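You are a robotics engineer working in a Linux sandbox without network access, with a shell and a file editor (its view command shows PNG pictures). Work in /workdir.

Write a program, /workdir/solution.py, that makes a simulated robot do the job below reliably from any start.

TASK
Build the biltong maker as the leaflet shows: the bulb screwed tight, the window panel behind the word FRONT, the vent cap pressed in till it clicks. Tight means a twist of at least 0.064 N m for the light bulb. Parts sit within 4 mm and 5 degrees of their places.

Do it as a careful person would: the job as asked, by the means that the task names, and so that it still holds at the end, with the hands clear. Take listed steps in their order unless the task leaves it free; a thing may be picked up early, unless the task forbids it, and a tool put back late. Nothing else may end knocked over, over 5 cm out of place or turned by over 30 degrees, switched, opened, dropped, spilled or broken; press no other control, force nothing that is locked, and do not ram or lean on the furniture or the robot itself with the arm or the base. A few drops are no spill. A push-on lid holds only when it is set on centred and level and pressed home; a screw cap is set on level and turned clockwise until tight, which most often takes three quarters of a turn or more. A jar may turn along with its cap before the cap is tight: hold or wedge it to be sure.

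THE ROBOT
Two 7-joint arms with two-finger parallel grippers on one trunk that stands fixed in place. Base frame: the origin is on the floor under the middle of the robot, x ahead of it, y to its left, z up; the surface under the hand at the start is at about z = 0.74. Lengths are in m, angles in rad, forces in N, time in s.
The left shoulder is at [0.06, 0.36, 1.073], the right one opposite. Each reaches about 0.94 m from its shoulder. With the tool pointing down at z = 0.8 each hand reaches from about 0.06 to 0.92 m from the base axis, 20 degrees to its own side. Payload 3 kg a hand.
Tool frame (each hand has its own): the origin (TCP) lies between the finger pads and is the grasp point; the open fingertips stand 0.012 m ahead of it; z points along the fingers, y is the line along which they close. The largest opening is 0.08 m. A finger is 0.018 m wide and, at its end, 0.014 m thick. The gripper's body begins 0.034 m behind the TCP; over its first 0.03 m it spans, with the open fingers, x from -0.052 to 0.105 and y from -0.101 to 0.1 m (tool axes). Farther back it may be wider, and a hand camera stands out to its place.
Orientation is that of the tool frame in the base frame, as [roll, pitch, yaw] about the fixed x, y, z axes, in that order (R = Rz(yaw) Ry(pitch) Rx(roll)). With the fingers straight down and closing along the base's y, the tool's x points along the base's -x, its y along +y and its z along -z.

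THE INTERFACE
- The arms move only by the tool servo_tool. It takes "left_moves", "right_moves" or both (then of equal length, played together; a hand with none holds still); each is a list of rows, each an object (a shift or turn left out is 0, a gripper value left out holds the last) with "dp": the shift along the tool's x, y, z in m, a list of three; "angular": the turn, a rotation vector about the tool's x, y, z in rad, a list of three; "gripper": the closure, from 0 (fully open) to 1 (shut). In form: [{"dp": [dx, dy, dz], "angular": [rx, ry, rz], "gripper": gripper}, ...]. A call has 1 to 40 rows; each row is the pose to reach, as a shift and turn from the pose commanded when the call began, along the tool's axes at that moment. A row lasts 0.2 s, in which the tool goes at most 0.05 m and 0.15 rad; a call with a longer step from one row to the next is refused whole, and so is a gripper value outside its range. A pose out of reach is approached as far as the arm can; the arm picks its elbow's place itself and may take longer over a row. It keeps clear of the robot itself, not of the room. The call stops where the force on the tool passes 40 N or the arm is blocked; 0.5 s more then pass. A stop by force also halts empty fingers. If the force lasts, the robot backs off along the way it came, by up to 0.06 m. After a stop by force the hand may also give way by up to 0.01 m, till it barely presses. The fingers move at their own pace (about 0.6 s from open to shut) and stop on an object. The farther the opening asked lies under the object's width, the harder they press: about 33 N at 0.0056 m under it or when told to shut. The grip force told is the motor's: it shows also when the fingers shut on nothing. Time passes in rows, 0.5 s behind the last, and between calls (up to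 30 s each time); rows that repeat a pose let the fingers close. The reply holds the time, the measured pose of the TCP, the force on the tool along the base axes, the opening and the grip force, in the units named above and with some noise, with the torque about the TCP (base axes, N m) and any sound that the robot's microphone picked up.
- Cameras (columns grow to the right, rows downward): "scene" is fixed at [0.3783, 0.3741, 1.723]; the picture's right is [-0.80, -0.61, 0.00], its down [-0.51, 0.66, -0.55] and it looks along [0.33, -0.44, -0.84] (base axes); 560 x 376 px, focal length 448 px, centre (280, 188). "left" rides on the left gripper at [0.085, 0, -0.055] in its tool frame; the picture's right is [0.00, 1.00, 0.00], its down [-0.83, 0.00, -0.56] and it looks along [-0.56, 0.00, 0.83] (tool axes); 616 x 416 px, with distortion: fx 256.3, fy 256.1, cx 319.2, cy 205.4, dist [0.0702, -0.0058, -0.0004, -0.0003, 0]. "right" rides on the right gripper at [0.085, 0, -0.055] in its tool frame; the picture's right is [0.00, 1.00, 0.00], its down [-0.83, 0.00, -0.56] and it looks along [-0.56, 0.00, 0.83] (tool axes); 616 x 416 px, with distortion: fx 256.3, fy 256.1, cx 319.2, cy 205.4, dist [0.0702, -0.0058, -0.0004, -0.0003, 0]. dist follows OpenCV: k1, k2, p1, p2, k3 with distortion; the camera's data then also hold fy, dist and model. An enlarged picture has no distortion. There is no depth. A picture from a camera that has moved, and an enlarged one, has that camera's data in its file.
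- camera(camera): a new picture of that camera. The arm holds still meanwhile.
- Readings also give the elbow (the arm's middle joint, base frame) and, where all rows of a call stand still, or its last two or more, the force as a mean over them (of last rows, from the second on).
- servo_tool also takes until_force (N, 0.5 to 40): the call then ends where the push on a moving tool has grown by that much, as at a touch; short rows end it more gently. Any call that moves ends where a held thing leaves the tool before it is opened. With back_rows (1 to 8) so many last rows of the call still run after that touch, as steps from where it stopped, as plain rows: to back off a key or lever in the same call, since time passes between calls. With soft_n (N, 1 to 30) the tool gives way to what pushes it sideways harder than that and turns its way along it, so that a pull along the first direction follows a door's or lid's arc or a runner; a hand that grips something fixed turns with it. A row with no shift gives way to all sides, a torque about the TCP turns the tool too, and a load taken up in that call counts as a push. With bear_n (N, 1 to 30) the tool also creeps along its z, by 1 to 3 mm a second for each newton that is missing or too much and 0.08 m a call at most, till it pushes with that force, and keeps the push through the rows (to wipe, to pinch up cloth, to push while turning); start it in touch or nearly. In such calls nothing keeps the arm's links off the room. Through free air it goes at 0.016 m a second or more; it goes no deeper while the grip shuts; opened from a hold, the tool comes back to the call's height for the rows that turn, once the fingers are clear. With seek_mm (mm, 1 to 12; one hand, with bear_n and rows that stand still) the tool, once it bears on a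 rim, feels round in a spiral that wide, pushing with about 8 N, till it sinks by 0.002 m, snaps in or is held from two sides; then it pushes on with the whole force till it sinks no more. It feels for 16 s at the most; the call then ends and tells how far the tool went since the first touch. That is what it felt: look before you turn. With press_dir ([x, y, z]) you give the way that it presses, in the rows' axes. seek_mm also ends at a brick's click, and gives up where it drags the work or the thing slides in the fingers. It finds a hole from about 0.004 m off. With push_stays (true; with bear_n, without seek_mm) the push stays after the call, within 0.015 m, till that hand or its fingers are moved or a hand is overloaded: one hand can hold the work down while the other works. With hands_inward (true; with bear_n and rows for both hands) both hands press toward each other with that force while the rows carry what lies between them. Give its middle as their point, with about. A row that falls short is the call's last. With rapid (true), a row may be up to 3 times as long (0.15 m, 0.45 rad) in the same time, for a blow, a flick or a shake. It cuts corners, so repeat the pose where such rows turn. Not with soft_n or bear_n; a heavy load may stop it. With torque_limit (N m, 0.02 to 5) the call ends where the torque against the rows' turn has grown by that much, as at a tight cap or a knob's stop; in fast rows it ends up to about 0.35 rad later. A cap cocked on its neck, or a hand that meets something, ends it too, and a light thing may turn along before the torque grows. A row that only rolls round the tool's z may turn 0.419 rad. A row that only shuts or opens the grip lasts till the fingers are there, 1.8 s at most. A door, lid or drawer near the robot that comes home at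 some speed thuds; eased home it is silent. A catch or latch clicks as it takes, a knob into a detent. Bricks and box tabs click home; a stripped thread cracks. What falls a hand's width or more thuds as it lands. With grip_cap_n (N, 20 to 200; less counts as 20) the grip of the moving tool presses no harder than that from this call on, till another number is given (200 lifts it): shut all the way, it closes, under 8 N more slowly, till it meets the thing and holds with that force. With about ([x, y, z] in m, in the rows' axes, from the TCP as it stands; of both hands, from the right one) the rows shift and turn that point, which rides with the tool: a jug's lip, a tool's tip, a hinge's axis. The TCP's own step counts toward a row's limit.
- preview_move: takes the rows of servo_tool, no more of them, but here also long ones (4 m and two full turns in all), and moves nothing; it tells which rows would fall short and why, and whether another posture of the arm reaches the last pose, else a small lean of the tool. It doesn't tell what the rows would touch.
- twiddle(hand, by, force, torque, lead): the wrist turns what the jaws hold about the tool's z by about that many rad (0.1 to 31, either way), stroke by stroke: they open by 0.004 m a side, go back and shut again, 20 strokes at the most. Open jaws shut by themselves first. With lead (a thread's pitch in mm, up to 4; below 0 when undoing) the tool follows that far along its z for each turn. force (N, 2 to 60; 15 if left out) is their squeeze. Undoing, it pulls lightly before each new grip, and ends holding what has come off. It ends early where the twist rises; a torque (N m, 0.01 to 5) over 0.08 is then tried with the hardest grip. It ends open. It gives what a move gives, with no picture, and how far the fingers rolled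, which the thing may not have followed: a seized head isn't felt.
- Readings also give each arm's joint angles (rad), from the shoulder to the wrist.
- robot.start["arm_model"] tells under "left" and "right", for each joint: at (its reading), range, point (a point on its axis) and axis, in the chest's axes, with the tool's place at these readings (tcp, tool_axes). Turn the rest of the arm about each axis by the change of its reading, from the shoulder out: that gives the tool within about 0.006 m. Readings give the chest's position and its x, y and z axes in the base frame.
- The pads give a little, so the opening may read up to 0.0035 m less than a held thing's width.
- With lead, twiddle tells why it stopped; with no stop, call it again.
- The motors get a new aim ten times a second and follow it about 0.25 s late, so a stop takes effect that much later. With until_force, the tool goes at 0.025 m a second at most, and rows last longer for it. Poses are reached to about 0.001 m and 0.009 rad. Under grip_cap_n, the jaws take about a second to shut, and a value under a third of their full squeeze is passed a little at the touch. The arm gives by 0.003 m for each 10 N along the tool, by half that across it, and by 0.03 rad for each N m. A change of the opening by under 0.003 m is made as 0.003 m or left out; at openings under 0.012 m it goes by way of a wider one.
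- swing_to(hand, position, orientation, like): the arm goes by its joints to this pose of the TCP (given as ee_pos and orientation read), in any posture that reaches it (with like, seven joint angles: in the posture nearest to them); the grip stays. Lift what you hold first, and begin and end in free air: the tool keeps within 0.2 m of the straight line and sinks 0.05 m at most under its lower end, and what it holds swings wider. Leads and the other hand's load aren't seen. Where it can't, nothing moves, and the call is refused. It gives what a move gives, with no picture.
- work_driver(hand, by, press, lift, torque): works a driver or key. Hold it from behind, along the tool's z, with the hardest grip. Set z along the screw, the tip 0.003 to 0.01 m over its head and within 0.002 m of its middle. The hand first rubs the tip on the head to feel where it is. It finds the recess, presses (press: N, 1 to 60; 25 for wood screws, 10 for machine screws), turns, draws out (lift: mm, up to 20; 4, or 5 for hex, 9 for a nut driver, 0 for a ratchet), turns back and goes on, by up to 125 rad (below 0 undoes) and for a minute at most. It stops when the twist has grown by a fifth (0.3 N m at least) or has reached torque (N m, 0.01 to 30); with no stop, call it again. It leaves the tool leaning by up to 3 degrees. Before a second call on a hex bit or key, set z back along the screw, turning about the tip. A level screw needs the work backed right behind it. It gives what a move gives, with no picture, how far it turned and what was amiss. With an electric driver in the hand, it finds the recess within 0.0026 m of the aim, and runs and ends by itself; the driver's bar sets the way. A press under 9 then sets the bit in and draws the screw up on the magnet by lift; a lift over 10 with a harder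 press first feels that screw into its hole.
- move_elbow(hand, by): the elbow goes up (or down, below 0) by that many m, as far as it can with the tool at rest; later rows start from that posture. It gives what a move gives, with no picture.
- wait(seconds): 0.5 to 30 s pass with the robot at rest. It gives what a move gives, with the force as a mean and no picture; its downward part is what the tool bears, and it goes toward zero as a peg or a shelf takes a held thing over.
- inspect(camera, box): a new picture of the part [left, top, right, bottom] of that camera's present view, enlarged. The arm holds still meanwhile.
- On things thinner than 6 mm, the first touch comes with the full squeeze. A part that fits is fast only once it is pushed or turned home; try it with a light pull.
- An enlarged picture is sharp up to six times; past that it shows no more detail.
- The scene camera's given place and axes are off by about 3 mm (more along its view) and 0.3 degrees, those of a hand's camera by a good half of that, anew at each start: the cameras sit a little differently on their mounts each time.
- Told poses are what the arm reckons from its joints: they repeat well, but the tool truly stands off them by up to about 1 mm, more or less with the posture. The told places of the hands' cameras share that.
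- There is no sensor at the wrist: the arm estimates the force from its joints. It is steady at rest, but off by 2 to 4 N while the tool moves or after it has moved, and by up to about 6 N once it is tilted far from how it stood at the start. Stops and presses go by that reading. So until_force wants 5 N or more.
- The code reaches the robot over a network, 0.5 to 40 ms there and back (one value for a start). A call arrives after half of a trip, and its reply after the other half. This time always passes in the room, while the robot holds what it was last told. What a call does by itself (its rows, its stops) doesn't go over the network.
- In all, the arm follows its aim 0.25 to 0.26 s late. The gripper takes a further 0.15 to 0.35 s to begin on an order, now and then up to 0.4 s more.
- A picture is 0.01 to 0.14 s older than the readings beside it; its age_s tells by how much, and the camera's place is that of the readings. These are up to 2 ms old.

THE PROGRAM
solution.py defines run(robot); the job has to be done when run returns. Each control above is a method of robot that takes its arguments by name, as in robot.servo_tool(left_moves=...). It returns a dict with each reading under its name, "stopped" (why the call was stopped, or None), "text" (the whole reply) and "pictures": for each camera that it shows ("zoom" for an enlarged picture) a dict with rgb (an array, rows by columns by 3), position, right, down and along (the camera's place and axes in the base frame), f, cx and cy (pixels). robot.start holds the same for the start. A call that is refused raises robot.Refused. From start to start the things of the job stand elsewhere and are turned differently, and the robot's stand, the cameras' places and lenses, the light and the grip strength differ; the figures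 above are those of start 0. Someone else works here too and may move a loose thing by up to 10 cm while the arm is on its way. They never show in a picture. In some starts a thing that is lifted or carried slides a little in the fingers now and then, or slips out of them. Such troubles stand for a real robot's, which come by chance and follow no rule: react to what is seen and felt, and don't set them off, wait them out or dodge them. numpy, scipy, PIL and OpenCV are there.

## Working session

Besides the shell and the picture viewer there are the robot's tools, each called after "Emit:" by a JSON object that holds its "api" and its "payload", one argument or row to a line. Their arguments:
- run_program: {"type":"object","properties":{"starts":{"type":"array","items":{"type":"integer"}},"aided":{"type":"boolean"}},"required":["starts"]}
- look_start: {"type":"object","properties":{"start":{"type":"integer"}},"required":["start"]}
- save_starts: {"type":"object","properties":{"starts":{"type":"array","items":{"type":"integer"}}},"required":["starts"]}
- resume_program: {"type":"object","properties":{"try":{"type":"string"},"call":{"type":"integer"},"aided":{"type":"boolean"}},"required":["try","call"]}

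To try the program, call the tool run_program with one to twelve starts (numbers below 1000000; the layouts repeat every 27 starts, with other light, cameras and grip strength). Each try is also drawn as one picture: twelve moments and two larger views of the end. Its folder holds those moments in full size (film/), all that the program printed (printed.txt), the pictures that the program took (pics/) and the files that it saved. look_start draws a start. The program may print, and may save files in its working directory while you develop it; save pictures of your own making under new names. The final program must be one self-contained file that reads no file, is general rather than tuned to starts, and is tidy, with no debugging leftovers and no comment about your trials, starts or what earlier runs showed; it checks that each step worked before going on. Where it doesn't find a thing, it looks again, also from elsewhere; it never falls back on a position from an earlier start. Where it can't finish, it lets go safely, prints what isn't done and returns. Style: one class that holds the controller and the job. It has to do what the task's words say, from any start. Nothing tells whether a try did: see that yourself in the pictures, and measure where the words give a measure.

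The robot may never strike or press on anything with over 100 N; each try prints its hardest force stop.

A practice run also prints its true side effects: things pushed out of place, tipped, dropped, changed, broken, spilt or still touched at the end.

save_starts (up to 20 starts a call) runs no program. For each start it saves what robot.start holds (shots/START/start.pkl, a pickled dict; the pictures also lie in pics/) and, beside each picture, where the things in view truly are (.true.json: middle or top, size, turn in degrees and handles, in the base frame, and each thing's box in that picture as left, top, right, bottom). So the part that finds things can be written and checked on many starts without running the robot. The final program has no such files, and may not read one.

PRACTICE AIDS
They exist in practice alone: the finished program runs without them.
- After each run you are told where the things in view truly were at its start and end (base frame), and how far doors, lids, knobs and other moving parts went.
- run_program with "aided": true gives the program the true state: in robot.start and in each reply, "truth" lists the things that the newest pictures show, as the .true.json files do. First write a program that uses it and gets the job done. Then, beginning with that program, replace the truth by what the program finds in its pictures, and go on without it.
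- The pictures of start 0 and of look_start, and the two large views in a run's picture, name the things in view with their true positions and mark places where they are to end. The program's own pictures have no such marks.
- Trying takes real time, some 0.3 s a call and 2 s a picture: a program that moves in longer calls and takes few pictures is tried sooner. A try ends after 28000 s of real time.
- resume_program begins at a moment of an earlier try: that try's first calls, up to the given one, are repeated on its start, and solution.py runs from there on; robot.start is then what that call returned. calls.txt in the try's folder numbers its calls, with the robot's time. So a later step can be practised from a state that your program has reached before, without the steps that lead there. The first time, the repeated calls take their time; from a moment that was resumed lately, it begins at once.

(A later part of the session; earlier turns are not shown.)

```bash
cd /workdir && wc -l src/* && cat src/00_head.py src/10_shapes.py src/17_grips.py
```

```text
   171 src/00_head.py
   197 src/10_shapes.py
   217 src/15_arm.py
   106 src/17_grips.py
   328 src/20_vision.py
   223 src/30_motion.py
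   247 src/40_look.py
   230 src/50_handle.py
   226 src/60_job.py
    54 src/70_steps.py
     4 src/90_run.py
  2003 total
"""Builds the biltong maker: bulb, drip pan, four panels, three rods, lid and vent cap.

Parts are found by matching their shapes to pictures from the hand cameras. While one hand
holds a part over its place, the other looks at both, and the offset seen is taken out.
Lengths are in metres and angles in degrees unless a name says otherwise.
"""
from functools import partial
from itertools import groupby, product
from types import SimpleNamespace

import cv2
import numpy as np
from scipy.spatial.transform import Rotation

HANDS = ("left", "right")
OTHER = {"left": "right", "right": "left"}
SIDE = {"left": 1, "right": -1}

# The robot.
UPPER_ARM, FOREARM, WRIST_OFFSET, WRIST_TO_TCP = 0.3266, 0.3928, 0.088, 0.207
FOREARM_BEND = np.arctan2(0.0825, 0.384)
ROLL_INWARD, ROLL_OUTWARD = 209.0, 119.0
OPEN, FINGERTIP = 0.08, 0.012
DOWN = np.diag([-1.0, 1.0, -1.0, 1.0])
CAMERA = np.array([[0, -0.8285, -0.56, 0.085], [1, 0, 0, 0], [0, -0.56, 0.8285, -0.055], [0, 0, 0, 1]])
MOUNT_ERROR = np.r_[0.0013, 0.0013, 0.0025, np.radians([0.15, 0.15, 0.15])]
VIEW_ERROR = np.r_[0.0006, 0.0006, 0.0006, np.radians([0.05, 0.05, 0.05])]
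PARK = {"left": (0.52, 0.33, 1.22), "right": (0.52, -0.45, 1.2)}
STATIONS = ({"left": (0.6, 0.27), "right": (0.6, -0.4)}, {"right": (0.62, -0.1)})
MORE_STATIONS = ({"right": (0.52, -0.3), "left": (0.55, 0.08)},)
NEAREST = 0.45
WORKSPACE = ((0.42, 1.0), (-0.7, 0.5))
EASY_REACH = 0.755
BASE_PLAY = 0.041
STANDOFF, RETREAT = 0.07, 0.06
HANDOVER, FORBIDDEN = 0.6, 100.0

# How far a pose may be off, as a shift and a turn, and the least quality of a fit that counts.
ROUGHLY = (0.005, 0.005, 0.0002, 0.02, 0.02, 2.0)
NEARLY = (0.0015, 0.0015, 0, 0, 0, 0.5)
STANDING = (0.003, 0.001, 0.0007, 1.5, 0.1, 0.2)
LEANING = (0.001, 0.0004, 0.0003, 1.2, 0.05, 0.2)
HELD = (0.0013, 0.001, 0.0013, 0.6, 0.8, 0.6)
SLID = (0.006, 0.0015, 0.006, 1.5, 4.0, 1.5)
SET_DOWN = (0.002, 0.002, 0.003, 2.0, 2.0, 0.7)
FOUND, LIKELY, ALIKE = 0.25, 0.7, 0.55
SEATED_ASIDE, SEATED_ABOVE, SEATED_BELOW = 0.008, 0.0045, 0.007
MOST_SKEW = 7.0
ATTEMPTS = 5

# The kit.
PARTS = {"bulb": 1, "pan": 1, "back": 1, "window": 1, "gauze": 2, "rod": 3, "lid": 1, "cap": 1}
PANELS = ("back", "window", "gauze")
TABLE = 0.74
BASE_TOP, GROOVE_FLOOR, UPRIGHT_TOP, PEG_TOP, SOCKET_TOP = 0.036, 0.012, 0.118, 0.128, 0.058
GROOVE_X, GROOVE_Y = 0.06775, 0.10775
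PANEL_HEIGHT, PANEL_HALF, WIDE_HALF, GAUZE_HALF = 0.235, 0.0045, 0.1115, 0.062
LEDGE_OUT, NOTCH_FLOOR, TOOTH_TOP, NOTCH_PITCH = 0.0155, 0.213, 0.223, 0.035
SLOT_PITCH, SLOT_FLOOR = 0.052, 0.008
ROD_RADIUS, ROD_HALF, ROD_ON_REST = 0.006, 0.1015, 0.02
LID_RIM, LID_TOP, COLLAR_TOP, COLLAR_RADIUS = 0.009, 0.018, 0.036, 0.027
LID_INNER = np.array([0.073, 0.113])
CAP_SPIGOT, CAP_TOP, CAP_RADIUS = 0.010, 0.024, 0.026
BULB_CENTRE, BULB_RADIUS, BULB_GRIP = 0.0495, 0.0225, 0.0575
PAN_TOP = 0.018
BOX_TOP = GROOVE_FLOOR + PANEL_HEIGHT


def shift(x=0.0, y=0.0, z=0.0):
    pose = np.eye(4)
    pose[:3, 3] = x, y, z
    return pose


def turn(axis, degrees):
    pose = np.eye(4)
    pose[:3, :3] = Rotation.from_euler(axis, degrees, degrees=True).as_matrix()
    return pose


def about(point, motion):
    """The motion, made about the given point instead of the origin."""
    return shift(*point) @ motion @ shift(*-np.asarray(point))


def twist(vector):
    """The pose of six numbers: a shift and a rotation vector in radians."""
    pose = shift(*vector[:3])
    pose[:3, :3] = Rotation.from_rotvec(vector[3:]).as_matrix()
    return pose


def untwist(pose):
    return np.r_[pose[:3, 3], Rotation.from_matrix(pose[:3, :3]).as_rotvec()]


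def inverse(pose):
    return np.linalg.inv(pose)


def apply(pose, points):
    return np.asarray(points, float) @ pose[:3, :3].T + pose[:3, 3]


def unit(vectors):
    return vectors / np.maximum(np.linalg.norm(vectors, axis=-1, keepdims=True), 1e-12)


def dot(a, b):
    return np.sum(a * b, axis=-1)


def wrap(degrees, period=360.0):
    return (degrees + period / 2) % period - period / 2


def distance(pose, other):
    """How far two poses are apart, in millimetres and degrees together."""
    step = untwist(inverse(pose) @ other)
    return np.linalg.norm(np.r_[1000 * step[:3], np.degrees(step[3:])])


def shortfall(value, enough):
    """A cost that is nothing at enough, one at zero and forbidding below zero."""
    return np.clip(1 - value / enough, 0, None) ** 2 + FORBIDDEN * (value < 0)


def heading(pose):
    return np.degrees(np.arctan2(pose[1, 0], pose[0, 0]))


def tool(position, yaw=0.0, tilt=0.0, roll=0.0):
    """A tool pose: fingers down, then tilted toward the heading yaw, the camera trailing."""
    return shift(*position) @ turn("z", yaw) @ turn("x", roll) @ turn("y", -tilt) @ DOWN


def sight_line(azimuth, elevation):
    """The direction in which one looks down at something from this elevation."""
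    yaw, dip = np.radians(azimuth), np.radians(elevation)
    return np.stack([np.cos(yaw) * np.cos(dip), np.sin(yaw) * np.cos(dip), -np.sin(dip)], -1)


def box(x, y, z):
    """A box as its lowest and highest corner; a single number stands for a range about zero."""
    return np.array([(-a, a) if np.isscalar(a) else sorted(a) for a in (x, y, z)], float).T


def box_edges(corners):
    low, high = corners
    edges = []
    for axis in range(3):
        for pick in product((low, high), repeat=2):
            ends = np.array([low, high])
            for other, corner in zip(((axis + 1) % 3, (axis + 2) % 3), pick):
                ends[:, other] = corner[other]
            if high[axis] > low[axis] and not any(np.array_equal(ends, e) for e in edges):
                edges.append(ends)
    return edges


def box_skin(corners, step):
    """Points on the surface of a box, about step apart."""
    axes = [np.linspace(a, b, int(np.ceil((b - a) / step)) + 1) for a, b in corners.T]
    grid = np.stack(np.meshgrid(*axes), -1).reshape(-1, 3)
    return grid[((grid == corners[0]) | (grid == corners[1])).any(1)]


def disc_boxes(radius, z):
    """Boxes that fill most of an upright cylinder."""
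    return [box(radius * np.cos(a), radius * np.sin(a), z) for a in np.radians([20, 45, 70])]


def inset(corners, depth):
    """A box made smaller, as rounded edges make it look."""
    return corners + np.array([[1], [-1]]) * depth


def outline(x, y, z):
    return box_edges(box(x, y, (z, z)))


def circle(radius, z, count=24):
    angles = np.linspace(0, 2 * np.pi, count, endpoint=False)
    return np.c_[radius * np.cos(angles), radius * np.sin(angles), np.full(count, z)]


def ring(radius, z, count=24):
    """A circle as tangents, each touching it in its middle."""
    corners = circle(radius / np.cos(np.pi / count), z, count)
    return list(np.stack([corners, np.roll(corners, 1, 0)], 1))


def dots(x, y, z, step=0.025):
    """Points that cover a level rectangle or line."""
    return box_skin(box(x, y, (z, z)), step)


def border(x, y, z, step=0.025):
    return np.unique(np.vstack([box_skin(edge, step) for edge in outline(x, y, z)]), axis=0)


def pieces(edges, longest=0.022):
    """The edges, cut into short pieces."""
    cut = []
    for start, end in edges:
        stops = np.linspace(start, end, int(np.ceil(np.linalg.norm(end - start) / longest)) + 1)
        cut += zip(stops[:-1], stops[1:])
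    return np.array(cut).reshape(-1, 2, 3)


def shape(boxes, edges=(), marks=(), cones=(), balls=(), core=None, period=180):
    """What is known of a kind of thing, about the middle of its foot.

    boxes fill it; edges, cones (two ends and their radii) and balls give the lines that a picture
    of it shows; marks are sets of points with the colour that they show from above, and core is
    one that shows its colour to all sides; period is the turn about the vertical after which it
    looks the same.
    """
    skin = np.vstack([box_skin(corners, 0.03) for corners in boxes])
    return SimpleNamespace(boxes=np.array(boxes), skin=skin, pieces=pieces(edges), marks=marks,
                           cones=cones, balls=balls, core=core, period=period)


def base_shape():
    gap = GROOVE_FLOOR, BASE_TOP
    boxes = [box(0.085, 0.125, (0, GROOVE_FLOOR)), box(0.0625, 0.1025, gap),
             *disc_boxes(0.016, (BASE_TOP, SOCKET_TOP))]
    edges = (box_edges(box(0.0848, 0.1248, (0.0008, BASE_TOP))) + ring(0.0157, SOCKET_TOP, 12)
             + outline(0.0726, 0.1127, BASE_TOP) + outline(0.0624, 0.1023, BASE_TOP))
    for side in (1, -1):
        across = (side * 0.0603, side * 0.0721)
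        boxes += [box(0.059, across, (BASE_TOP, UPRIGHT_TOP)),
                  box((side * 0.073, side * 0.085), 0.125, gap),
                  box(0.073, (side * 0.113, side * 0.125), gap)]
        boxes += [box((end * 0.051, end * 0.059), across, (UPRIGHT_TOP, PEG_TOP))
                  for end in (1, -1)]
        edges += box_edges(box(0.0588, (side * 0.0602, side * 0.0718), (0.0367, 0.117)))
    marks = [("wood", border(0.079, 0.119, BASE_TOP)), ("dark", border(GROOVE_X, GROOVE_Y, 0.034)),
             ("white", circle(0.012, SOCKET_TOP, 8)), ("wood", circle(0.035, BASE_TOP, 8)),
             ("table", border(0.1, 0.14, 0))]
    return shape(boxes, edges, marks)


def wide_shape():
    body = box(WIDE_HALF, PANEL_HALF, (0, PANEL_HEIGHT))
    return shape([body], box_edges(inset(body, 0.0002)))


def gauze_shape():
    body = box(GAUZE_HALF, PANEL_HALF, (0, PANEL_HEIGHT))
    ledge = box(0.052, (PANEL_HALF, LEDGE_OUT), (0.203, NOTCH_FLOOR))
    teeth = [box((side * near, side * far), (PANEL_HALF, LEDGE_OUT), (NOTCH_FLOOR, TOOTH_TOP))
             for side in (1, -1) for near, far in ((0.007, 0.028), (0.042, 0.052))]
    edges = box_edges(inset(body, (0.0002, 0.0002, 0.0006)))
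    edges += [e for e in box_edges(ledge) if e[0, 2] < NOTCH_FLOOR]
    edges += [e for tooth in teeth for e in box_edges(tooth) if e[1, 2] > NOTCH_FLOOR]
    return shape([body, ledge, *teeth], edges, period=360)


def holder_shape():
    slots = SLOT_PITCH * (np.arange(4) - 1.5)
    walls = np.r_[-0.1, np.c_[slots - 0.00525, slots + 0.00525].ravel(), 0.1].reshape(-1, 2)
    boxes = [box(0.113, wall, (0, BASE_TOP)) for wall in walls]
    boxes += [box((end * 0.113, end * 0.123), 0.1, (0, BASE_TOP)) for end in (1, -1)]
    edges = box_edges(box(0.123, 0.1, (0, BASE_TOP)))
    for slot in slots:
        edges += outline(0.113, (slot - 0.00525, slot + 0.00525), BASE_TOP)
    tops = np.vstack([dots(0.05, (slot, slot), SLOT_FLOOR + PANEL_HEIGHT) for slot in slots])
    marks = [("solid", border(0.113, 0.09, BASE_TOP)), ("solid", tops),
             ("table", border(0.138, 0.115, 0))]
    return shape(boxes, edges, marks)


def lid_shape():
    body = box(0.085, 0.125, (0, LID_TOP))
    edges = box_edges(inset(body, 0.0002)) + ring(0.0261, COLLAR_TOP, 16) + ring(0.0227, COLLAR_TOP, 16)
    marks = [("wood", border(0.075, 0.115, LID_TOP)), ("wood", border(0.045, 0.06, LID_TOP)),
             ("plain", circle(0.025, COLLAR_TOP, 12)), ("table", border(0.097, 0.137, 0))]
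    return shape([body, *disc_boxes(COLLAR_RADIUS, (LID_TOP, COLLAR_TOP))], edges, marks)


def pan_shape():
    edges = [edge * np.where(edge[0] != edge[1], 0.88, 1)
             for edge in outline(0.0495, 0.0995, PAN_TOP) + outline(0.0493, 0.0993, 0.001)]
    marks = [("plain", dots(0.03, 0.08, 0.01)), ("plain", border(0.043, 0.092, PAN_TOP)),
             ("table", border(0.06, 0.11, 0.01))]
    return shape([box(0.05, 0.1, (0, PAN_TOP))], edges, marks)


def bulb_shape():
    boxes = [*disc_boxes(0.016, (0.034, 0.065)), box(0.005, 0.005, (0, 0.034))]
    marks = [("white", circle(0.008, BULB_CENTRE, 4)), ("white", circle(0.017, BULB_CENTRE, 8)),
             ("tinted", circle(0.032, BULB_CENTRE, 12))]
    heights = 0.004, 0.009, 0.0135, 0.018, 0.022, 0.026, 0.03, 0.034, 0.038
    radii = 0.0068, 0.0068, 0.0068, 0.0075, 0.009, 0.0108, 0.0133, 0.0163, 0.0193
    cones = [((0, 0, heights[i]), (0, 0, heights[i + 1]), radii[i:i + 2]) for i in range(8)]
    return shape(boxes, marks=marks, cones=cones, balls=[((0, 0, BULB_CENTRE), BULB_RADIUS)], period=0)


def cap_shape():
    boxes = [*disc_boxes(CAP_RADIUS, (CAP_SPIGOT, CAP_TOP)), *disc_boxes(0.021, (0, CAP_SPIGOT))]
    edges = ring(CAP_RADIUS - 0.0005, CAP_TOP - 0.0005, 20) + ring(CAP_RADIUS, CAP_SPIGOT, 20)
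    marks = [("grey", circle(0.01, CAP_TOP, 4)), ("grey", circle(0.021, CAP_TOP, 10)),
             ("tinted", circle(0.035, CAP_SPIGOT, 12))]
    return shape(boxes, edges, marks, period=0,
                 cones=[((0, 0, CAP_SPIGOT), (0, 0, CAP_TOP - 0.002), (CAP_RADIUS,) * 2)])


def rod_shape():
    """Unlike the other shapes, a rod is given about its centre."""
    ends = [edge[:, [0, 2, 1]] for side in (1, -1) for edge in ring(0.0056, side * (ROD_HALF - 0.0004), 10)]
    beside = np.array(list(product((-0.014, 0.014), (-0.094, -0.086, 0.086, 0.094), [0])))
    tips = np.array([(0, y, 0) for y in (-0.096, -0.086, 0.086, 0.096)])
    marks = [("wood", dots((0, 0), 0.08, 0, 0.015)), ("wood", tips), ("table", beside),
             ("table", np.array([(0, 0.11, 0), (0, -0.11, 0)]))]
    return shape([box(0.0045, ROD_HALF, 0.0045)], ends, marks, core=marks[0],
                 cones=[((0, -ROD_HALF, 0), (0, ROD_HALF, 0), (ROD_RADIUS,) * 2)])


def rest_shape():
    boxes, edges = [box(0.04, 0.064, (0, 0.003))], []
    for side in (1, -1):
        across = (side * 0.064, side * 0.076)
        rail = box(0.048, across, (0, 0.014))
        teeth = [box((x - 0.0025, x + 0.0025), across, (0.014, 0.02))
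                 for x in map(sum, product((-NOTCH_PITCH, 0, NOTCH_PITCH), (-0.0105, 0.0105)))]
        boxes += [rail, *teeth]
        edges += box_edges(rail) + [e for tooth in teeth for e in box_edges(tooth) if e[0, 2] > 0.019]
    beside = np.array(list(product((-0.047, 0.047), np.linspace(-0.05, 0.05, 5), [0])))
    beyond = np.array(list(product((-0.0175, 0.0175), (-0.095, -0.085, 0.085, 0.095), [0])))
    tips = np.array(list(product((-0.045, 0.045), (-0.07, 0.07), [0.017])))
    marks = [("wood", dots(0.034, 0.068, 0.006, 0.017)), ("wood", tips), ("table", beside), ("table", beyond)]
    return shape(boxes, edges, marks)


def hand_boxes(width):
    """The hand in its tool frame, with the fingers this far apart: five boxes, then the fingers'."""
    boxes = [box(0.018, 0.102, (-0.105, -0.034)), box((-0.052, -0.03), 0.016, (-0.081, -0.045)),
             box((0.076, 0.108), 0.013, (-0.082, -0.05)), box((0.03, 0.076), 0.005, (-0.098, -0.068)),
             box(0.04, 0.04, (-0.2, -0.105))]
    for side in (1, -1):
        inner = side * width / 2
        boxes += [box(0.009, (inner, inner + side * 0.014), (-0.006, 0.012)),
                  box(0.009, (inner + side * 0.006, inner + side * 0.017), (-0.011, -0.006)),
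                  box(0.0095, (inner + side * 0.01, inner + side * 0.02), (-0.016, -0.011)),
                  box(0.0105, (inner + side * 0.014, inner + side * 0.025), (-0.034, -0.016))]
    return np.array(boxes)


SHAPES = {
    "base": base_shape(), "holder": holder_shape(), "lid": lid_shape(), "pan": pan_shape(),
    "bulb": bulb_shape(), "cap": cap_shape(), "rod": rod_shape(), "rest": rest_shape(),
    "back": wide_shape(), "window": wide_shape(), "gauze": gauze_shape(),
}


def skin_of(*items):
    return np.vstack([apply(item.pose, item.shape.skin) for item in items])


def thing(kind, pose):
    """A thing on the table.

    While it is held, pivot is the tool's pose in the thing's frame, grip is what that was at first,
    and home is where it was taken from. Once built in, seat is its proper pose in the base's frame.
    """
    return SimpleNamespace(kind=kind, shape=SHAPES[kind], pose=pose, pivot=np.eye(4), quality=0.0,
                           grip=None, home=pose, seat=None)


def handling(kind, grips, width, spins, force=100, play=0.012, bearing=(-0.006, 0.003)):
    """How a kind of part is handled.

    grips are tool poses in the part's frame, each with a cost; the camera may be on either side.
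    width is the part's width between the pads, and play how much wider the fingers open for it.
    spins are the motions after which the part fits its seat as before, and bearing is the range of
    heights over its seat in which it counts as down.
    """
    poses = np.array([pose @ turn("z", side) for pose, _ in grips for side in (0, 180)])
    costs = np.array([cost + extra for _, cost in grips for extra in (0, 0.02)])
    costs += shortfall(clearance(poses, hand_boxes(OPEN)[:5], [thing(kind, np.eye(4))]), 0.008)
    return SimpleNamespace(grips=poses[costs < FORBIDDEN], costs=costs[costs < FORBIDDEN], width=width,
                           opening=width + play, spins=np.array(spins), force=force, bearing=bearing)


def turns(axis, step):
    return [turn(axis, angle) for angle in range(0, 360, step)]


def wide_handling(kind):
    """The farther from its middle a wide panel is held, the more it creeps round between the pads."""
    grips = [(end @ tool((-offset, 0, PANEL_HEIGHT - depth), tilt=tilt), 80 * offset ** 2 + 40 * (0.016 - depth))
             for end, offset, depth, tilt
             in product(turns("z", 180), (0.001, 0.05, 0.075, 0.095), (0.01, 0.016), (0, 15, 30, 45))]
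    return handling(kind, grips, 2 * PANEL_HALF, turns("z", 180))


def gauze_handling():
    """A gauze panel is held over one of the teeth on its ledge."""
    middle = shift(y=(LEDGE_OUT - PANEL_HALF) / 2)
    grips = [(middle @ end @ tool((-offset, 0, height), tilt=tilt),
              4 * abs(offset) + 20 * (height - 0.214) + tilt / 500)
             for end, offset, height, tilt
             in product(turns("z", 180), (-0.0175, 0.0175, 0.045), (0.214, 0.219), (0, 8, 15, 30, 38, 45))]
    return handling("gauze", grips, LEDGE_OUT + PANEL_HALF, [np.eye(4)])


def round_handling(kind, height, radius, tilts, spins, **options):
    grips = [(tool((0, 0, height + tilt * 0.0001), yaw, tilt), tilt / 60)
             for yaw, tilt in product(range(0, 360, 30), tilts)]
    return handling(kind, grips, 2 * radius, spins, **options)


def pan_handling():
    grips = [(side @ tool((-0.0495, along, PAN_TOP), yaw=90), 10 * abs(along))
             for side, along in product(turns("z", 180), (0, 0.03, -0.03))]
    return handling("pan", grips, 0.003, turns("z", 180), play=0.018)


def rod_handling():
    """A rod is round, so the hand may lean to either side of it, and differently in its seat."""
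    grips = [(end @ turn("y", roll) @ tool((0, -offset, rise), 90, tilt),
              6 * offset + tilt / 100 + abs(roll) / 100 + 30 * (rise - 0.004))
             for end, roll, (offset, tilt), rise
             in product(turns("z", 180), (0, 10, -10), ((0, 0), (0.03, 0), (0.06, 0), (0.09, 0), (0, 25), (0.09, 25)),
                        (0.004, 0.008))]
    spins = [turn("y", roll) @ end for roll in (0, 10, -10, 20, -20) for end in turns("z", 180)]
    return handling("rod", grips, 2 * ROD_RADIUS, spins, play=0.006, bearing=(-0.006, 0.007))


def base_handling():
    grips = [(tool((0, side * 0.0662, UPRIGHT_TOP - 0.012), tilt=tilt), tilt / 100)
             for side, tilt in product((1, -1), (0, 20))]
    return handling("base", grips, 0.012, [np.eye(4)])


HANDLING = {
    "bulb": round_handling("bulb", BULB_GRIP, BULB_RADIUS, [0], turns("z", 30), force=20,
                           bearing=(-0.0025, 0.003)),
    "cap": round_handling("cap", CAP_SPIGOT + 0.013, CAP_RADIUS, (0, 15, 30), turns("z", 30), play=0.02),
    "lid": round_handling("lid", LID_TOP + 0.0135, COLLAR_RADIUS, (0, 12, 24), turns("z", 180), play=0.02),
    "back": wide_handling("back"), "window": wide_handling("window"), "gauze": gauze_handling(),
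    "pan": pan_handling(), "rod": rod_handling(), "base": base_handling(),
}
MEETINGS = [shift(0.54, 0, 0.85) @ turn("z", yaw) for yaw in (-110, -70, 70, 110)]


def slides(item):
    """Poses to which a held part may have slid; a ball may also roll between the pads."""
    motions = [np.eye(4), shift(0.01), shift(-0.01), shift(z=0.01)]
    motions += [turn(axis, way * angle) for angle in (8, 16, 24, 32) for way in (1, -1)
                for axis in ("xy" if item.shape.balls else "y")]
    return item.pose @ item.pivot @ np.array(motions) @ inverse(item.pivot)


def edge_first(seat, edge, tilt, depth, back, snug):
    """The poses that take a part into a seat of this depth, leading with the given point.

    Tilted, and set back from the wall, the part dips that point into the seat. It then goes snug
    up to the wall, which leaves all the play to its other end, and is levelled.
    """
    toward, up = unit(np.multiply(edge, (1, 1, 0))), np.array([0, 0, 1])
    dipped = about(edge, twist(np.r_[0, 0, 0, np.radians(tilt) * np.cross(up, toward)]))
    stops = [(-back, depth + 0.004), (-back, depth - 0.005), (snug, depth - 0.005)]
    poses = [seat @ shift(*(along * toward + height * up)) for along, height in stops]
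    return [*(pose @ dipped for pose in poses), poses[-1]]


def swaying(rim, across=0.0025, along=0.0):
    """Poses that sink slowly past the one at the rim of a seat, swaying so as to drop into it."""
    angles = np.radians(np.arange(12) * (120 if along else 180))
    heights = np.linspace(0.002, -0.0025, len(angles))
    return [shift(z=height) @ rim @ shift(along * np.sin(angle), across * np.cos(angle))
            for angle, height in zip(angles, heights)]
```

```bash
cd /workdir && cat src/60_job.py src/70_steps.py src/90_run.py
```

```text
    # The job

    def on_base(self, item, points=(0, 0, 0)):
        """Points of a thing, in the base's frame."""
        return apply(inverse(self.base.pose) @ item.pose, points)

    def anchors(self, *kinds):
        """The base and the panels of these kinds that stand in it, with how far they may be off."""
        panels = [(panel, LEANING) for panel in self.all_of(*kinds) if panel.seat is not None]
        return [(self.base, NEARLY), *panels]

    def screw_bulb(self, bulb):
        seat = shift(z=SOCKET_TOP - 0.019)

        def over(height):
            return self.base.pose @ shift(z=SOCKET_TOP + height)

        def path(_):
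            return [over(0.004), *swaying(over(-0.005), 0.0015, 0.0015), over(-0.008), over(-0.01)]

        hand = self.install(bulb, [over(0.09), over(0.012)], path, self.anchors(),
                            [(25, 25), (-25, 35)], (0.002, 0, 0))
        self.forget_hold(hand)
        self.set_width(hand, HANDLING["bulb"].opening)
        yaw = tool_angles(hand, self.pose(hand))[3]
        self.move(hand, tool(over(BULB_GRIP - 0.01)[:3, 3], yaw), step=0.003)
        tight = any("torque" in (self.call("twiddle", hand=hand, by=25, torque=0.18, lead=2.8)["stopped"] or "")
                    for _ in range(4))
        bulb.pose = self.base.pose @ seat
        self.confirm(hand, bulb, seat, self.anchors())
        if not tight:
            bulb.seat = None
            raise RuntimeError("the bulb has not come tight")

    def lay_pan(self, pan):
        seat = shift(z=UPRIGHT_TOP)

        def path(grip):
            place, edge = self.base.pose @ seat, (0.05 * np.sign(grip[0, 3]), 0, 0)
            return [*edge_first(place, edge, 7, PEG_TOP - UPRIGHT_TOP, 0.004, 0.0013), place]

        entry = [self.base.pose @ shift(z=PEG_TOP + 0.025)]
        hand = self.install(pan, entry, path, self.anchors(), [(30, 25), (90, 35)], (0.0015, 0, 0))
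        self.confirm(hand, pan, seat, self.anchors())

    def stand_wide(self, panel):
        end = 1 if panel.kind == "back" else -1
        lean = 15 * (end * self.base.pose[0, 0] > 0)
        seat = wide_seat(end)

        def place(out=0.0, up=0.0, inward=0.0):
            return self.base.pose @ seat @ shift(0, out, up) @ turn("x", inward)

        def path(grip):
            edge = (WIDE_HALF * np.sign(grip[0, 3]), 0, 0)
            over, *inside = edge_first(place(), edge, 4, BASE_TOP - GROOVE_FLOOR, 0.008, 0.002)
            return [over, *swaying(shift(z=-0.004) @ over), *inside,
                    place(0, 0.005), place(0.0016, 0.003, 0.5), place(0.0016, 0, 0.5)]

        entry = [place(0.025, 0.145, lean), place(0.012, 0.085, lean / 2), place(0.004, 0.042)]
        hand = self.install(panel, entry, path, self.anchors(), [(45, 25), (90, 30)], (0, 0.001, 0))
        self.move(hand, shift(*place()[:3, 1] * 0.002) @ self.pose(hand), step=0.002)
        self.confirm(hand, panel, seat, self.anchors())

    def stand_gauze(self, panel, end):
        seat = gauze_seat(end)

        def place(along=0.0, out=0.0, up=0.0):
            return self.base.pose @ seat @ shift(along, -out, up)

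        def path(grip):
            lead, up = np.sign(grip[0, 3]), BASE_TOP - GROOVE_FLOOR + 0.005
            corner = (lead * GAUZE_HALF, PANEL_HALF, 0)
            stops = [(-0.003, 0.016, 6, 9), (-0.003, 0, 6, 9), (0.0015, 0, 6, 9), (0.0015, 0, 0, 9), (0, 0, 0, 9)]
            poses = [place(lead * along, out, up) @ about(corner, turn("z", lead * yaw) @ turn("x", lean))
                     for along, out, yaw, lean in stops]
            return [*poses, *swaying(shift(z=-0.0045) @ poses[-1]), place(0, 0, up - 0.009) @ turn("x", 6),
                    place(0, 0, up - 0.011), place(0, 0, 0.005), place(0, -0.0012, 0.003), place(0, -0.0012)]

        entry = [place(0, 0.045, 0.045) @ turn("x", 5)]
        anchors = self.anchors("back", "window")
        hand = self.install(panel, entry, path, anchors, [(60, 50), (0, 25)], (0, 0.001, 0))
        self.confirm(hand, panel, seat, anchors)

    def taking_cost(self, rod, things):
        return self.plan(rod, [shift(z=0.06) @ rod.pose], things).cost

    def hanging_cost(self, rod, things, base_pose):
        """What it would cost to take this rod from among these things once the panels stand."""
        return self.plan(rod, [base_pose @ rod_seat(0)], things + [walls(base_pose)]).cost

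    def clear_base(self):
        """Draws the base back if a rod lies so close by it that the fingers can't get round that."""
        rods = self.all_of("rod")
        if max(self.taking_cost(rod, self.others(*rods)) for rod in rods) >= FORBIDDEN:
            self.drag_base(self.base_place(self.base_start[:3, 3] + (0.025, 0, 0), self.others(self.base)))

    def work_place(self):
        """Where the base is to stand: where it is, unless that is hard to reach."""
        if self.base.pose[0, 3] < EASY_REACH + 0.01:
            return self.base.pose
        return self.base_place((EASY_REACH, *self.base.pose[1:3, 3]), self.others(self.base, *self.all_of("rod")))

    def make_room(self, rod):
        """Lays a rod aside if the hand couldn't get at it once the panels stand."""
        rods, goal = self.rods_by_distance(), self.work_place()
        taken_before = rods[:[other is rod for other in rods].index(True) + 1]
        if self.hand_with(rod) or self.hanging_cost(rod, self.others(self.base, *taken_before), goal) > 1.2:
            self.lay_aside(rod, self.free_place(rod, goal))

    def draw_base_near(self):
        if np.linalg.norm(self.work_place() - self.base.pose) > 0.005:
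            self.drag_base(self.work_place())

    def rods_by_distance(self):
        """The loose rods, the farthest from the base first."""
        rods = [rod for rod in self.all_of("rod") if rod.seat is None]
        return sorted(rods, key=lambda rod: -np.linalg.norm(self.on_base(rod)))

    def base_place(self, wish, things):
        """The free place nearest to the wish to which the base may be moved from its first one."""
        steps = np.array([step for step in product(np.arange(-0.04, 0.041, 0.002), repeat=2)
                          if np.hypot(*step) < BASE_PLAY])
        places = np.array([shift(*step) @ self.base_start for step in steps])
        gaps = clearance(places, box(0.085, 0.125, (0.001, BASE_TOP))[None], things)
        away = np.linalg.norm((places[:, :3, 3] - wish), axis=1)
        return places[(away + 0.01 * shortfall(gaps - 0.002, 0.002)).argmin()]

    def drag_base(self, goal):
        plan = self.plan(self.base, [goal], self.others(self.base))
        self.grasp(plan.hand, self.base, plan.grip, NEARLY)
        self.move(plan.hand, goal @ plan.grip, step=0.003, until_force=15)
        self.release(plan.hand, HANDLING["base"].opening + 0.01)
        middle = apply(self.base.pose, [(0, 0, BASE_TOP)])
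        views = [self.observe(plan.hand, middle, azimuth, 60, 0.3, skin_of(self.base)) for azimuth in (30, -30)]
        if not self.refit(views, (self.base, ROUGHLY)):
            raise RuntimeError("the base is not where it was put")

    def free_place(self, rod, base_pose):
        """A nearby spot of bare table to which a rod can be taken, and from which it can be hung."""
        xs, ys = (np.arange(low, high, 0.02) for low, high in WORKSPACE)
        places = np.array([shift(x, y, TABLE + ROD_RADIUS) @ turn("z", yaw)
                           for x, y, yaw in product(xs, ys, (0, 90))])
        room, things = box(0.04, ROD_HALF + 0.03, ROD_RADIUS), self.others(rod)
        spots = np.array([apply(place, box_skin(room, 0.02))[:, :2] for place in places])
        places = places[bare_table(self.views, spots).all(1) & (clearance(places, room[None], things) > 0)]
        grips = np.array([tool((0, 0, 0.02), yaw) for yaw in (90, -90)])[:, None]
        around, over = things + [walls(base_pose)], base_pose @ shift(z=BOX_TOP)
        costs = np.min([self.strain(hand, (places @ grips)[None], OPEN, around)
                        + self.strain(hand, (over @ grips)[None], OPEN, []).min()
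                        for hand in HANDS], axis=(0, 1))
        costs += np.linalg.norm(places[:, :3, 3] - rod.pose[:3, 3], axis=1)
        for place in places[np.argsort(costs)[:90:3]]:
            if (self.hanging_cost(thing("rod", place), things, base_pose) < 1.5
                    and self.plan(rod, [place], things).cost < FORBIDDEN):
                return place
        raise RuntimeError("there is no way to get a rod from beside the base")

    def lay_aside(self, rod, place):
        hand, spin = self.fetch(rod, [shift(z=0.03) @ place], [place])
        self.insert(hand, [shift(z=height) @ place @ spin for height in (0.012, 0.003)])
        self.release(hand, HANDLING["rod"].opening + 0.004)
        rod.pose = place

    def hang_rod(self, rod, notch):
        seat = rod_seat(notch)

        def path(grip):
            faces = [self.on_base(panel, (0, PANEL_HALF, PANEL_HEIGHT))[1] for panel in self.all_of("gauze")]
            place, play = self.base.pose @ seat @ shift(y=np.mean(faces)), np.ptp(faces) / 2 - ROD_HALF
            pushed_back = np.sign(faces) * np.maximum(np.abs(faces), ROD_HALF)
            final = self.base.pose @ seat @ shift(y=pushed_back.mean())
            edge = (0, ROD_HALF * (1 if grip[1, 2] > 0 else -1), 0)
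            poses = edge_first(place, edge, 6, PANEL_HEIGHT - NOTCH_FLOOR, 0.005 - play, 0.002 + abs(play))
            return [*poses, final @ shift(z=0.015), final]

        entry = [self.base.pose @ seat @ shift(z=0.05)]
        hand = self.install(rod, entry, path, self.anchors("gauze"), [(0, 30)], (0.001, 0, 0))
        self.confirm(hand, rod, seat, self.anchors("gauze"))

    def put_lid(self, lid):
        seat = shift(z=BOX_TOP - LID_RIM)

        def path(_):
            faces = [(0, y, PANEL_HEIGHT) for y in (-PANEL_HALF, PANEL_HALF)]
            tops = np.vstack([self.on_base(panel, faces) for panel in self.all_of(*PANELS)])[:, :2]
            lead = np.where(tops.max(0) + tops.min(0) > 0, 1, -1)
            near, far = (tops * lead).max(0) - LID_INNER, (tops * lead).min(0) + LID_INNER
            dipped = about((*lead * LID_INNER, LID_RIM), turn("y", 4 * lead[0]) @ turn("x", -2.5 * lead[1]))
            wide, snug = lead * (near + 0.005), lead * (np.minimum(near, far) - (0.003, 0.0015))
            stops = [(wide, 0.014), (wide, 0.004), (snug, 0.004), ((0, 0), 0.003), ((0, 0), 0)]
            poses = [self.base.pose @ seat @ shift(*place, up) for place, up in stops]
            return [*(pose @ dipped for pose in poses[:3]), *poses[2:]]

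        entry = [self.base.pose @ shift(z=BOX_TOP + 0.04)]
        hand = self.install(lid, entry, path, self.anchors(*PANELS), [(60, 5), (0, 10)], (0.001, 0.001, 0))
        self.confirm(hand, lid, seat, self.anchors(*PANELS))

    def press_cap(self, cap):
        lid = self.all_of("lid")[0]
        lid_seat, collar = lid.seat, shift(z=COLLAR_TOP)

        def path(_):
            return [lid.pose @ collar @ shift(z=height) for height in (0.004, -0.004)]

        def clicked():
            return any("snap" in sound or "click" in sound for sound in self.sounds)

        entry, anchors = [lid.pose @ collar @ shift(z=0.012)], [(self.base, NEARLY), (lid, NEARLY)]
        self.sounds = []
        hand = self.install(cap, entry, path, anchors, [(75, 15), (0, 15)], (0.0015, 0, 0))
        self.call("servo_tool", **{hand + "_moves": [{}] * 15}, bear_n=28)
        if not clicked():
            self.release(hand, HANDLING["cap"].opening)
            self.set_width(hand, 0)
            top = apply(lid.pose @ collar, (0, 0, CAP_TOP + FINGERTIP))
            fingers = tool(top, tool_angles(hand, self.pose(hand))[3])
            self.move(hand, shift(z=0.01) @ fingers, step=0.01)
            self.move(hand, shift(z=-CAP_SPIGOT) @ fingers, step=0.004, until_force=6)
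            self.call("servo_tool", **{hand + "_moves": [{}] * 15}, bear_n=30)
            self.move(hand, shift(z=0.01) @ self.pose(hand), step=0.005)
        self.confirm(hand, cap, lid_seat @ collar @ shift(z=-CAP_SPIGOT), anchors)
        if not clicked():
            cap.seat = None
            raise RuntimeError("the cap has not clicked")

    def loose(self, kind):
        return next(item for item in self.all_of(kind) if item.seat is None)

    def steps(self):
        """The steps of the job in the leaflet's order, each with the part that it moves."""
        yield self.survey, None
        yield self.clear_base, None
        for rod in self.rods_by_distance():
            yield self.make_room, rod
        yield self.draw_base_near, None
        yield self.screw_bulb, self.loose("bulb")
        yield self.lay_pan, self.loose("pan")
        for kind in ("back", "window"):
            yield self.stand_wide, self.loose(kind)
        for end in (-1, 1):
            yield partial(self.stand_gauze, end=end), self.loose("gauze")
        for notch in (1, -1, 0):
            yield partial(self.hang_rod, notch=notch), self.rods_by_distance()[0]
        yield self.put_lid, self.loose("lid")
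        yield self.press_cap, self.loose("cap")

    def succeeds(self, action, *arguments):
        try:
            action(*arguments)
        except (RuntimeError, self.robot.Refused) as trouble:
            print(f"Trouble: {trouble}.")
            return False
        return True

    def attempt(self, step, part):
        """Does a step, looking the table over anew after each mishap; tells whether it got done."""
        for count in range(ATTEMPTS):
            if count and step != self.survey and not self.succeeds(self.find_again, part):
                continue
            if self.succeeds(step, *([part] if part else [])):
                return True
        return False

    def build(self):
        self.rise()
        all(self.attempt(step, part) for step, part in self.steps())
        self.finish()

    def finish(self):
        """Lets go of whatever is still held, takes the hands away and tells how the job stands."""
        for hand in HANDS:
            if self.held[hand] and not self.succeeds(self.put_back, hand) and self.held[hand]:
                self.succeeds(self.set_down, hand)
        for hand in HANDS:
            self.succeeds(self.park, hand)
        left = [kind for kind, count in PARTS.items()
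                if sum(item.seat is not None for item in self.all_of(kind)) < count]
        print(f"Not done: {', '.join(left)}." if left else "The biltong maker is built.")


def run(robot):
    Builder(robot).build()
```

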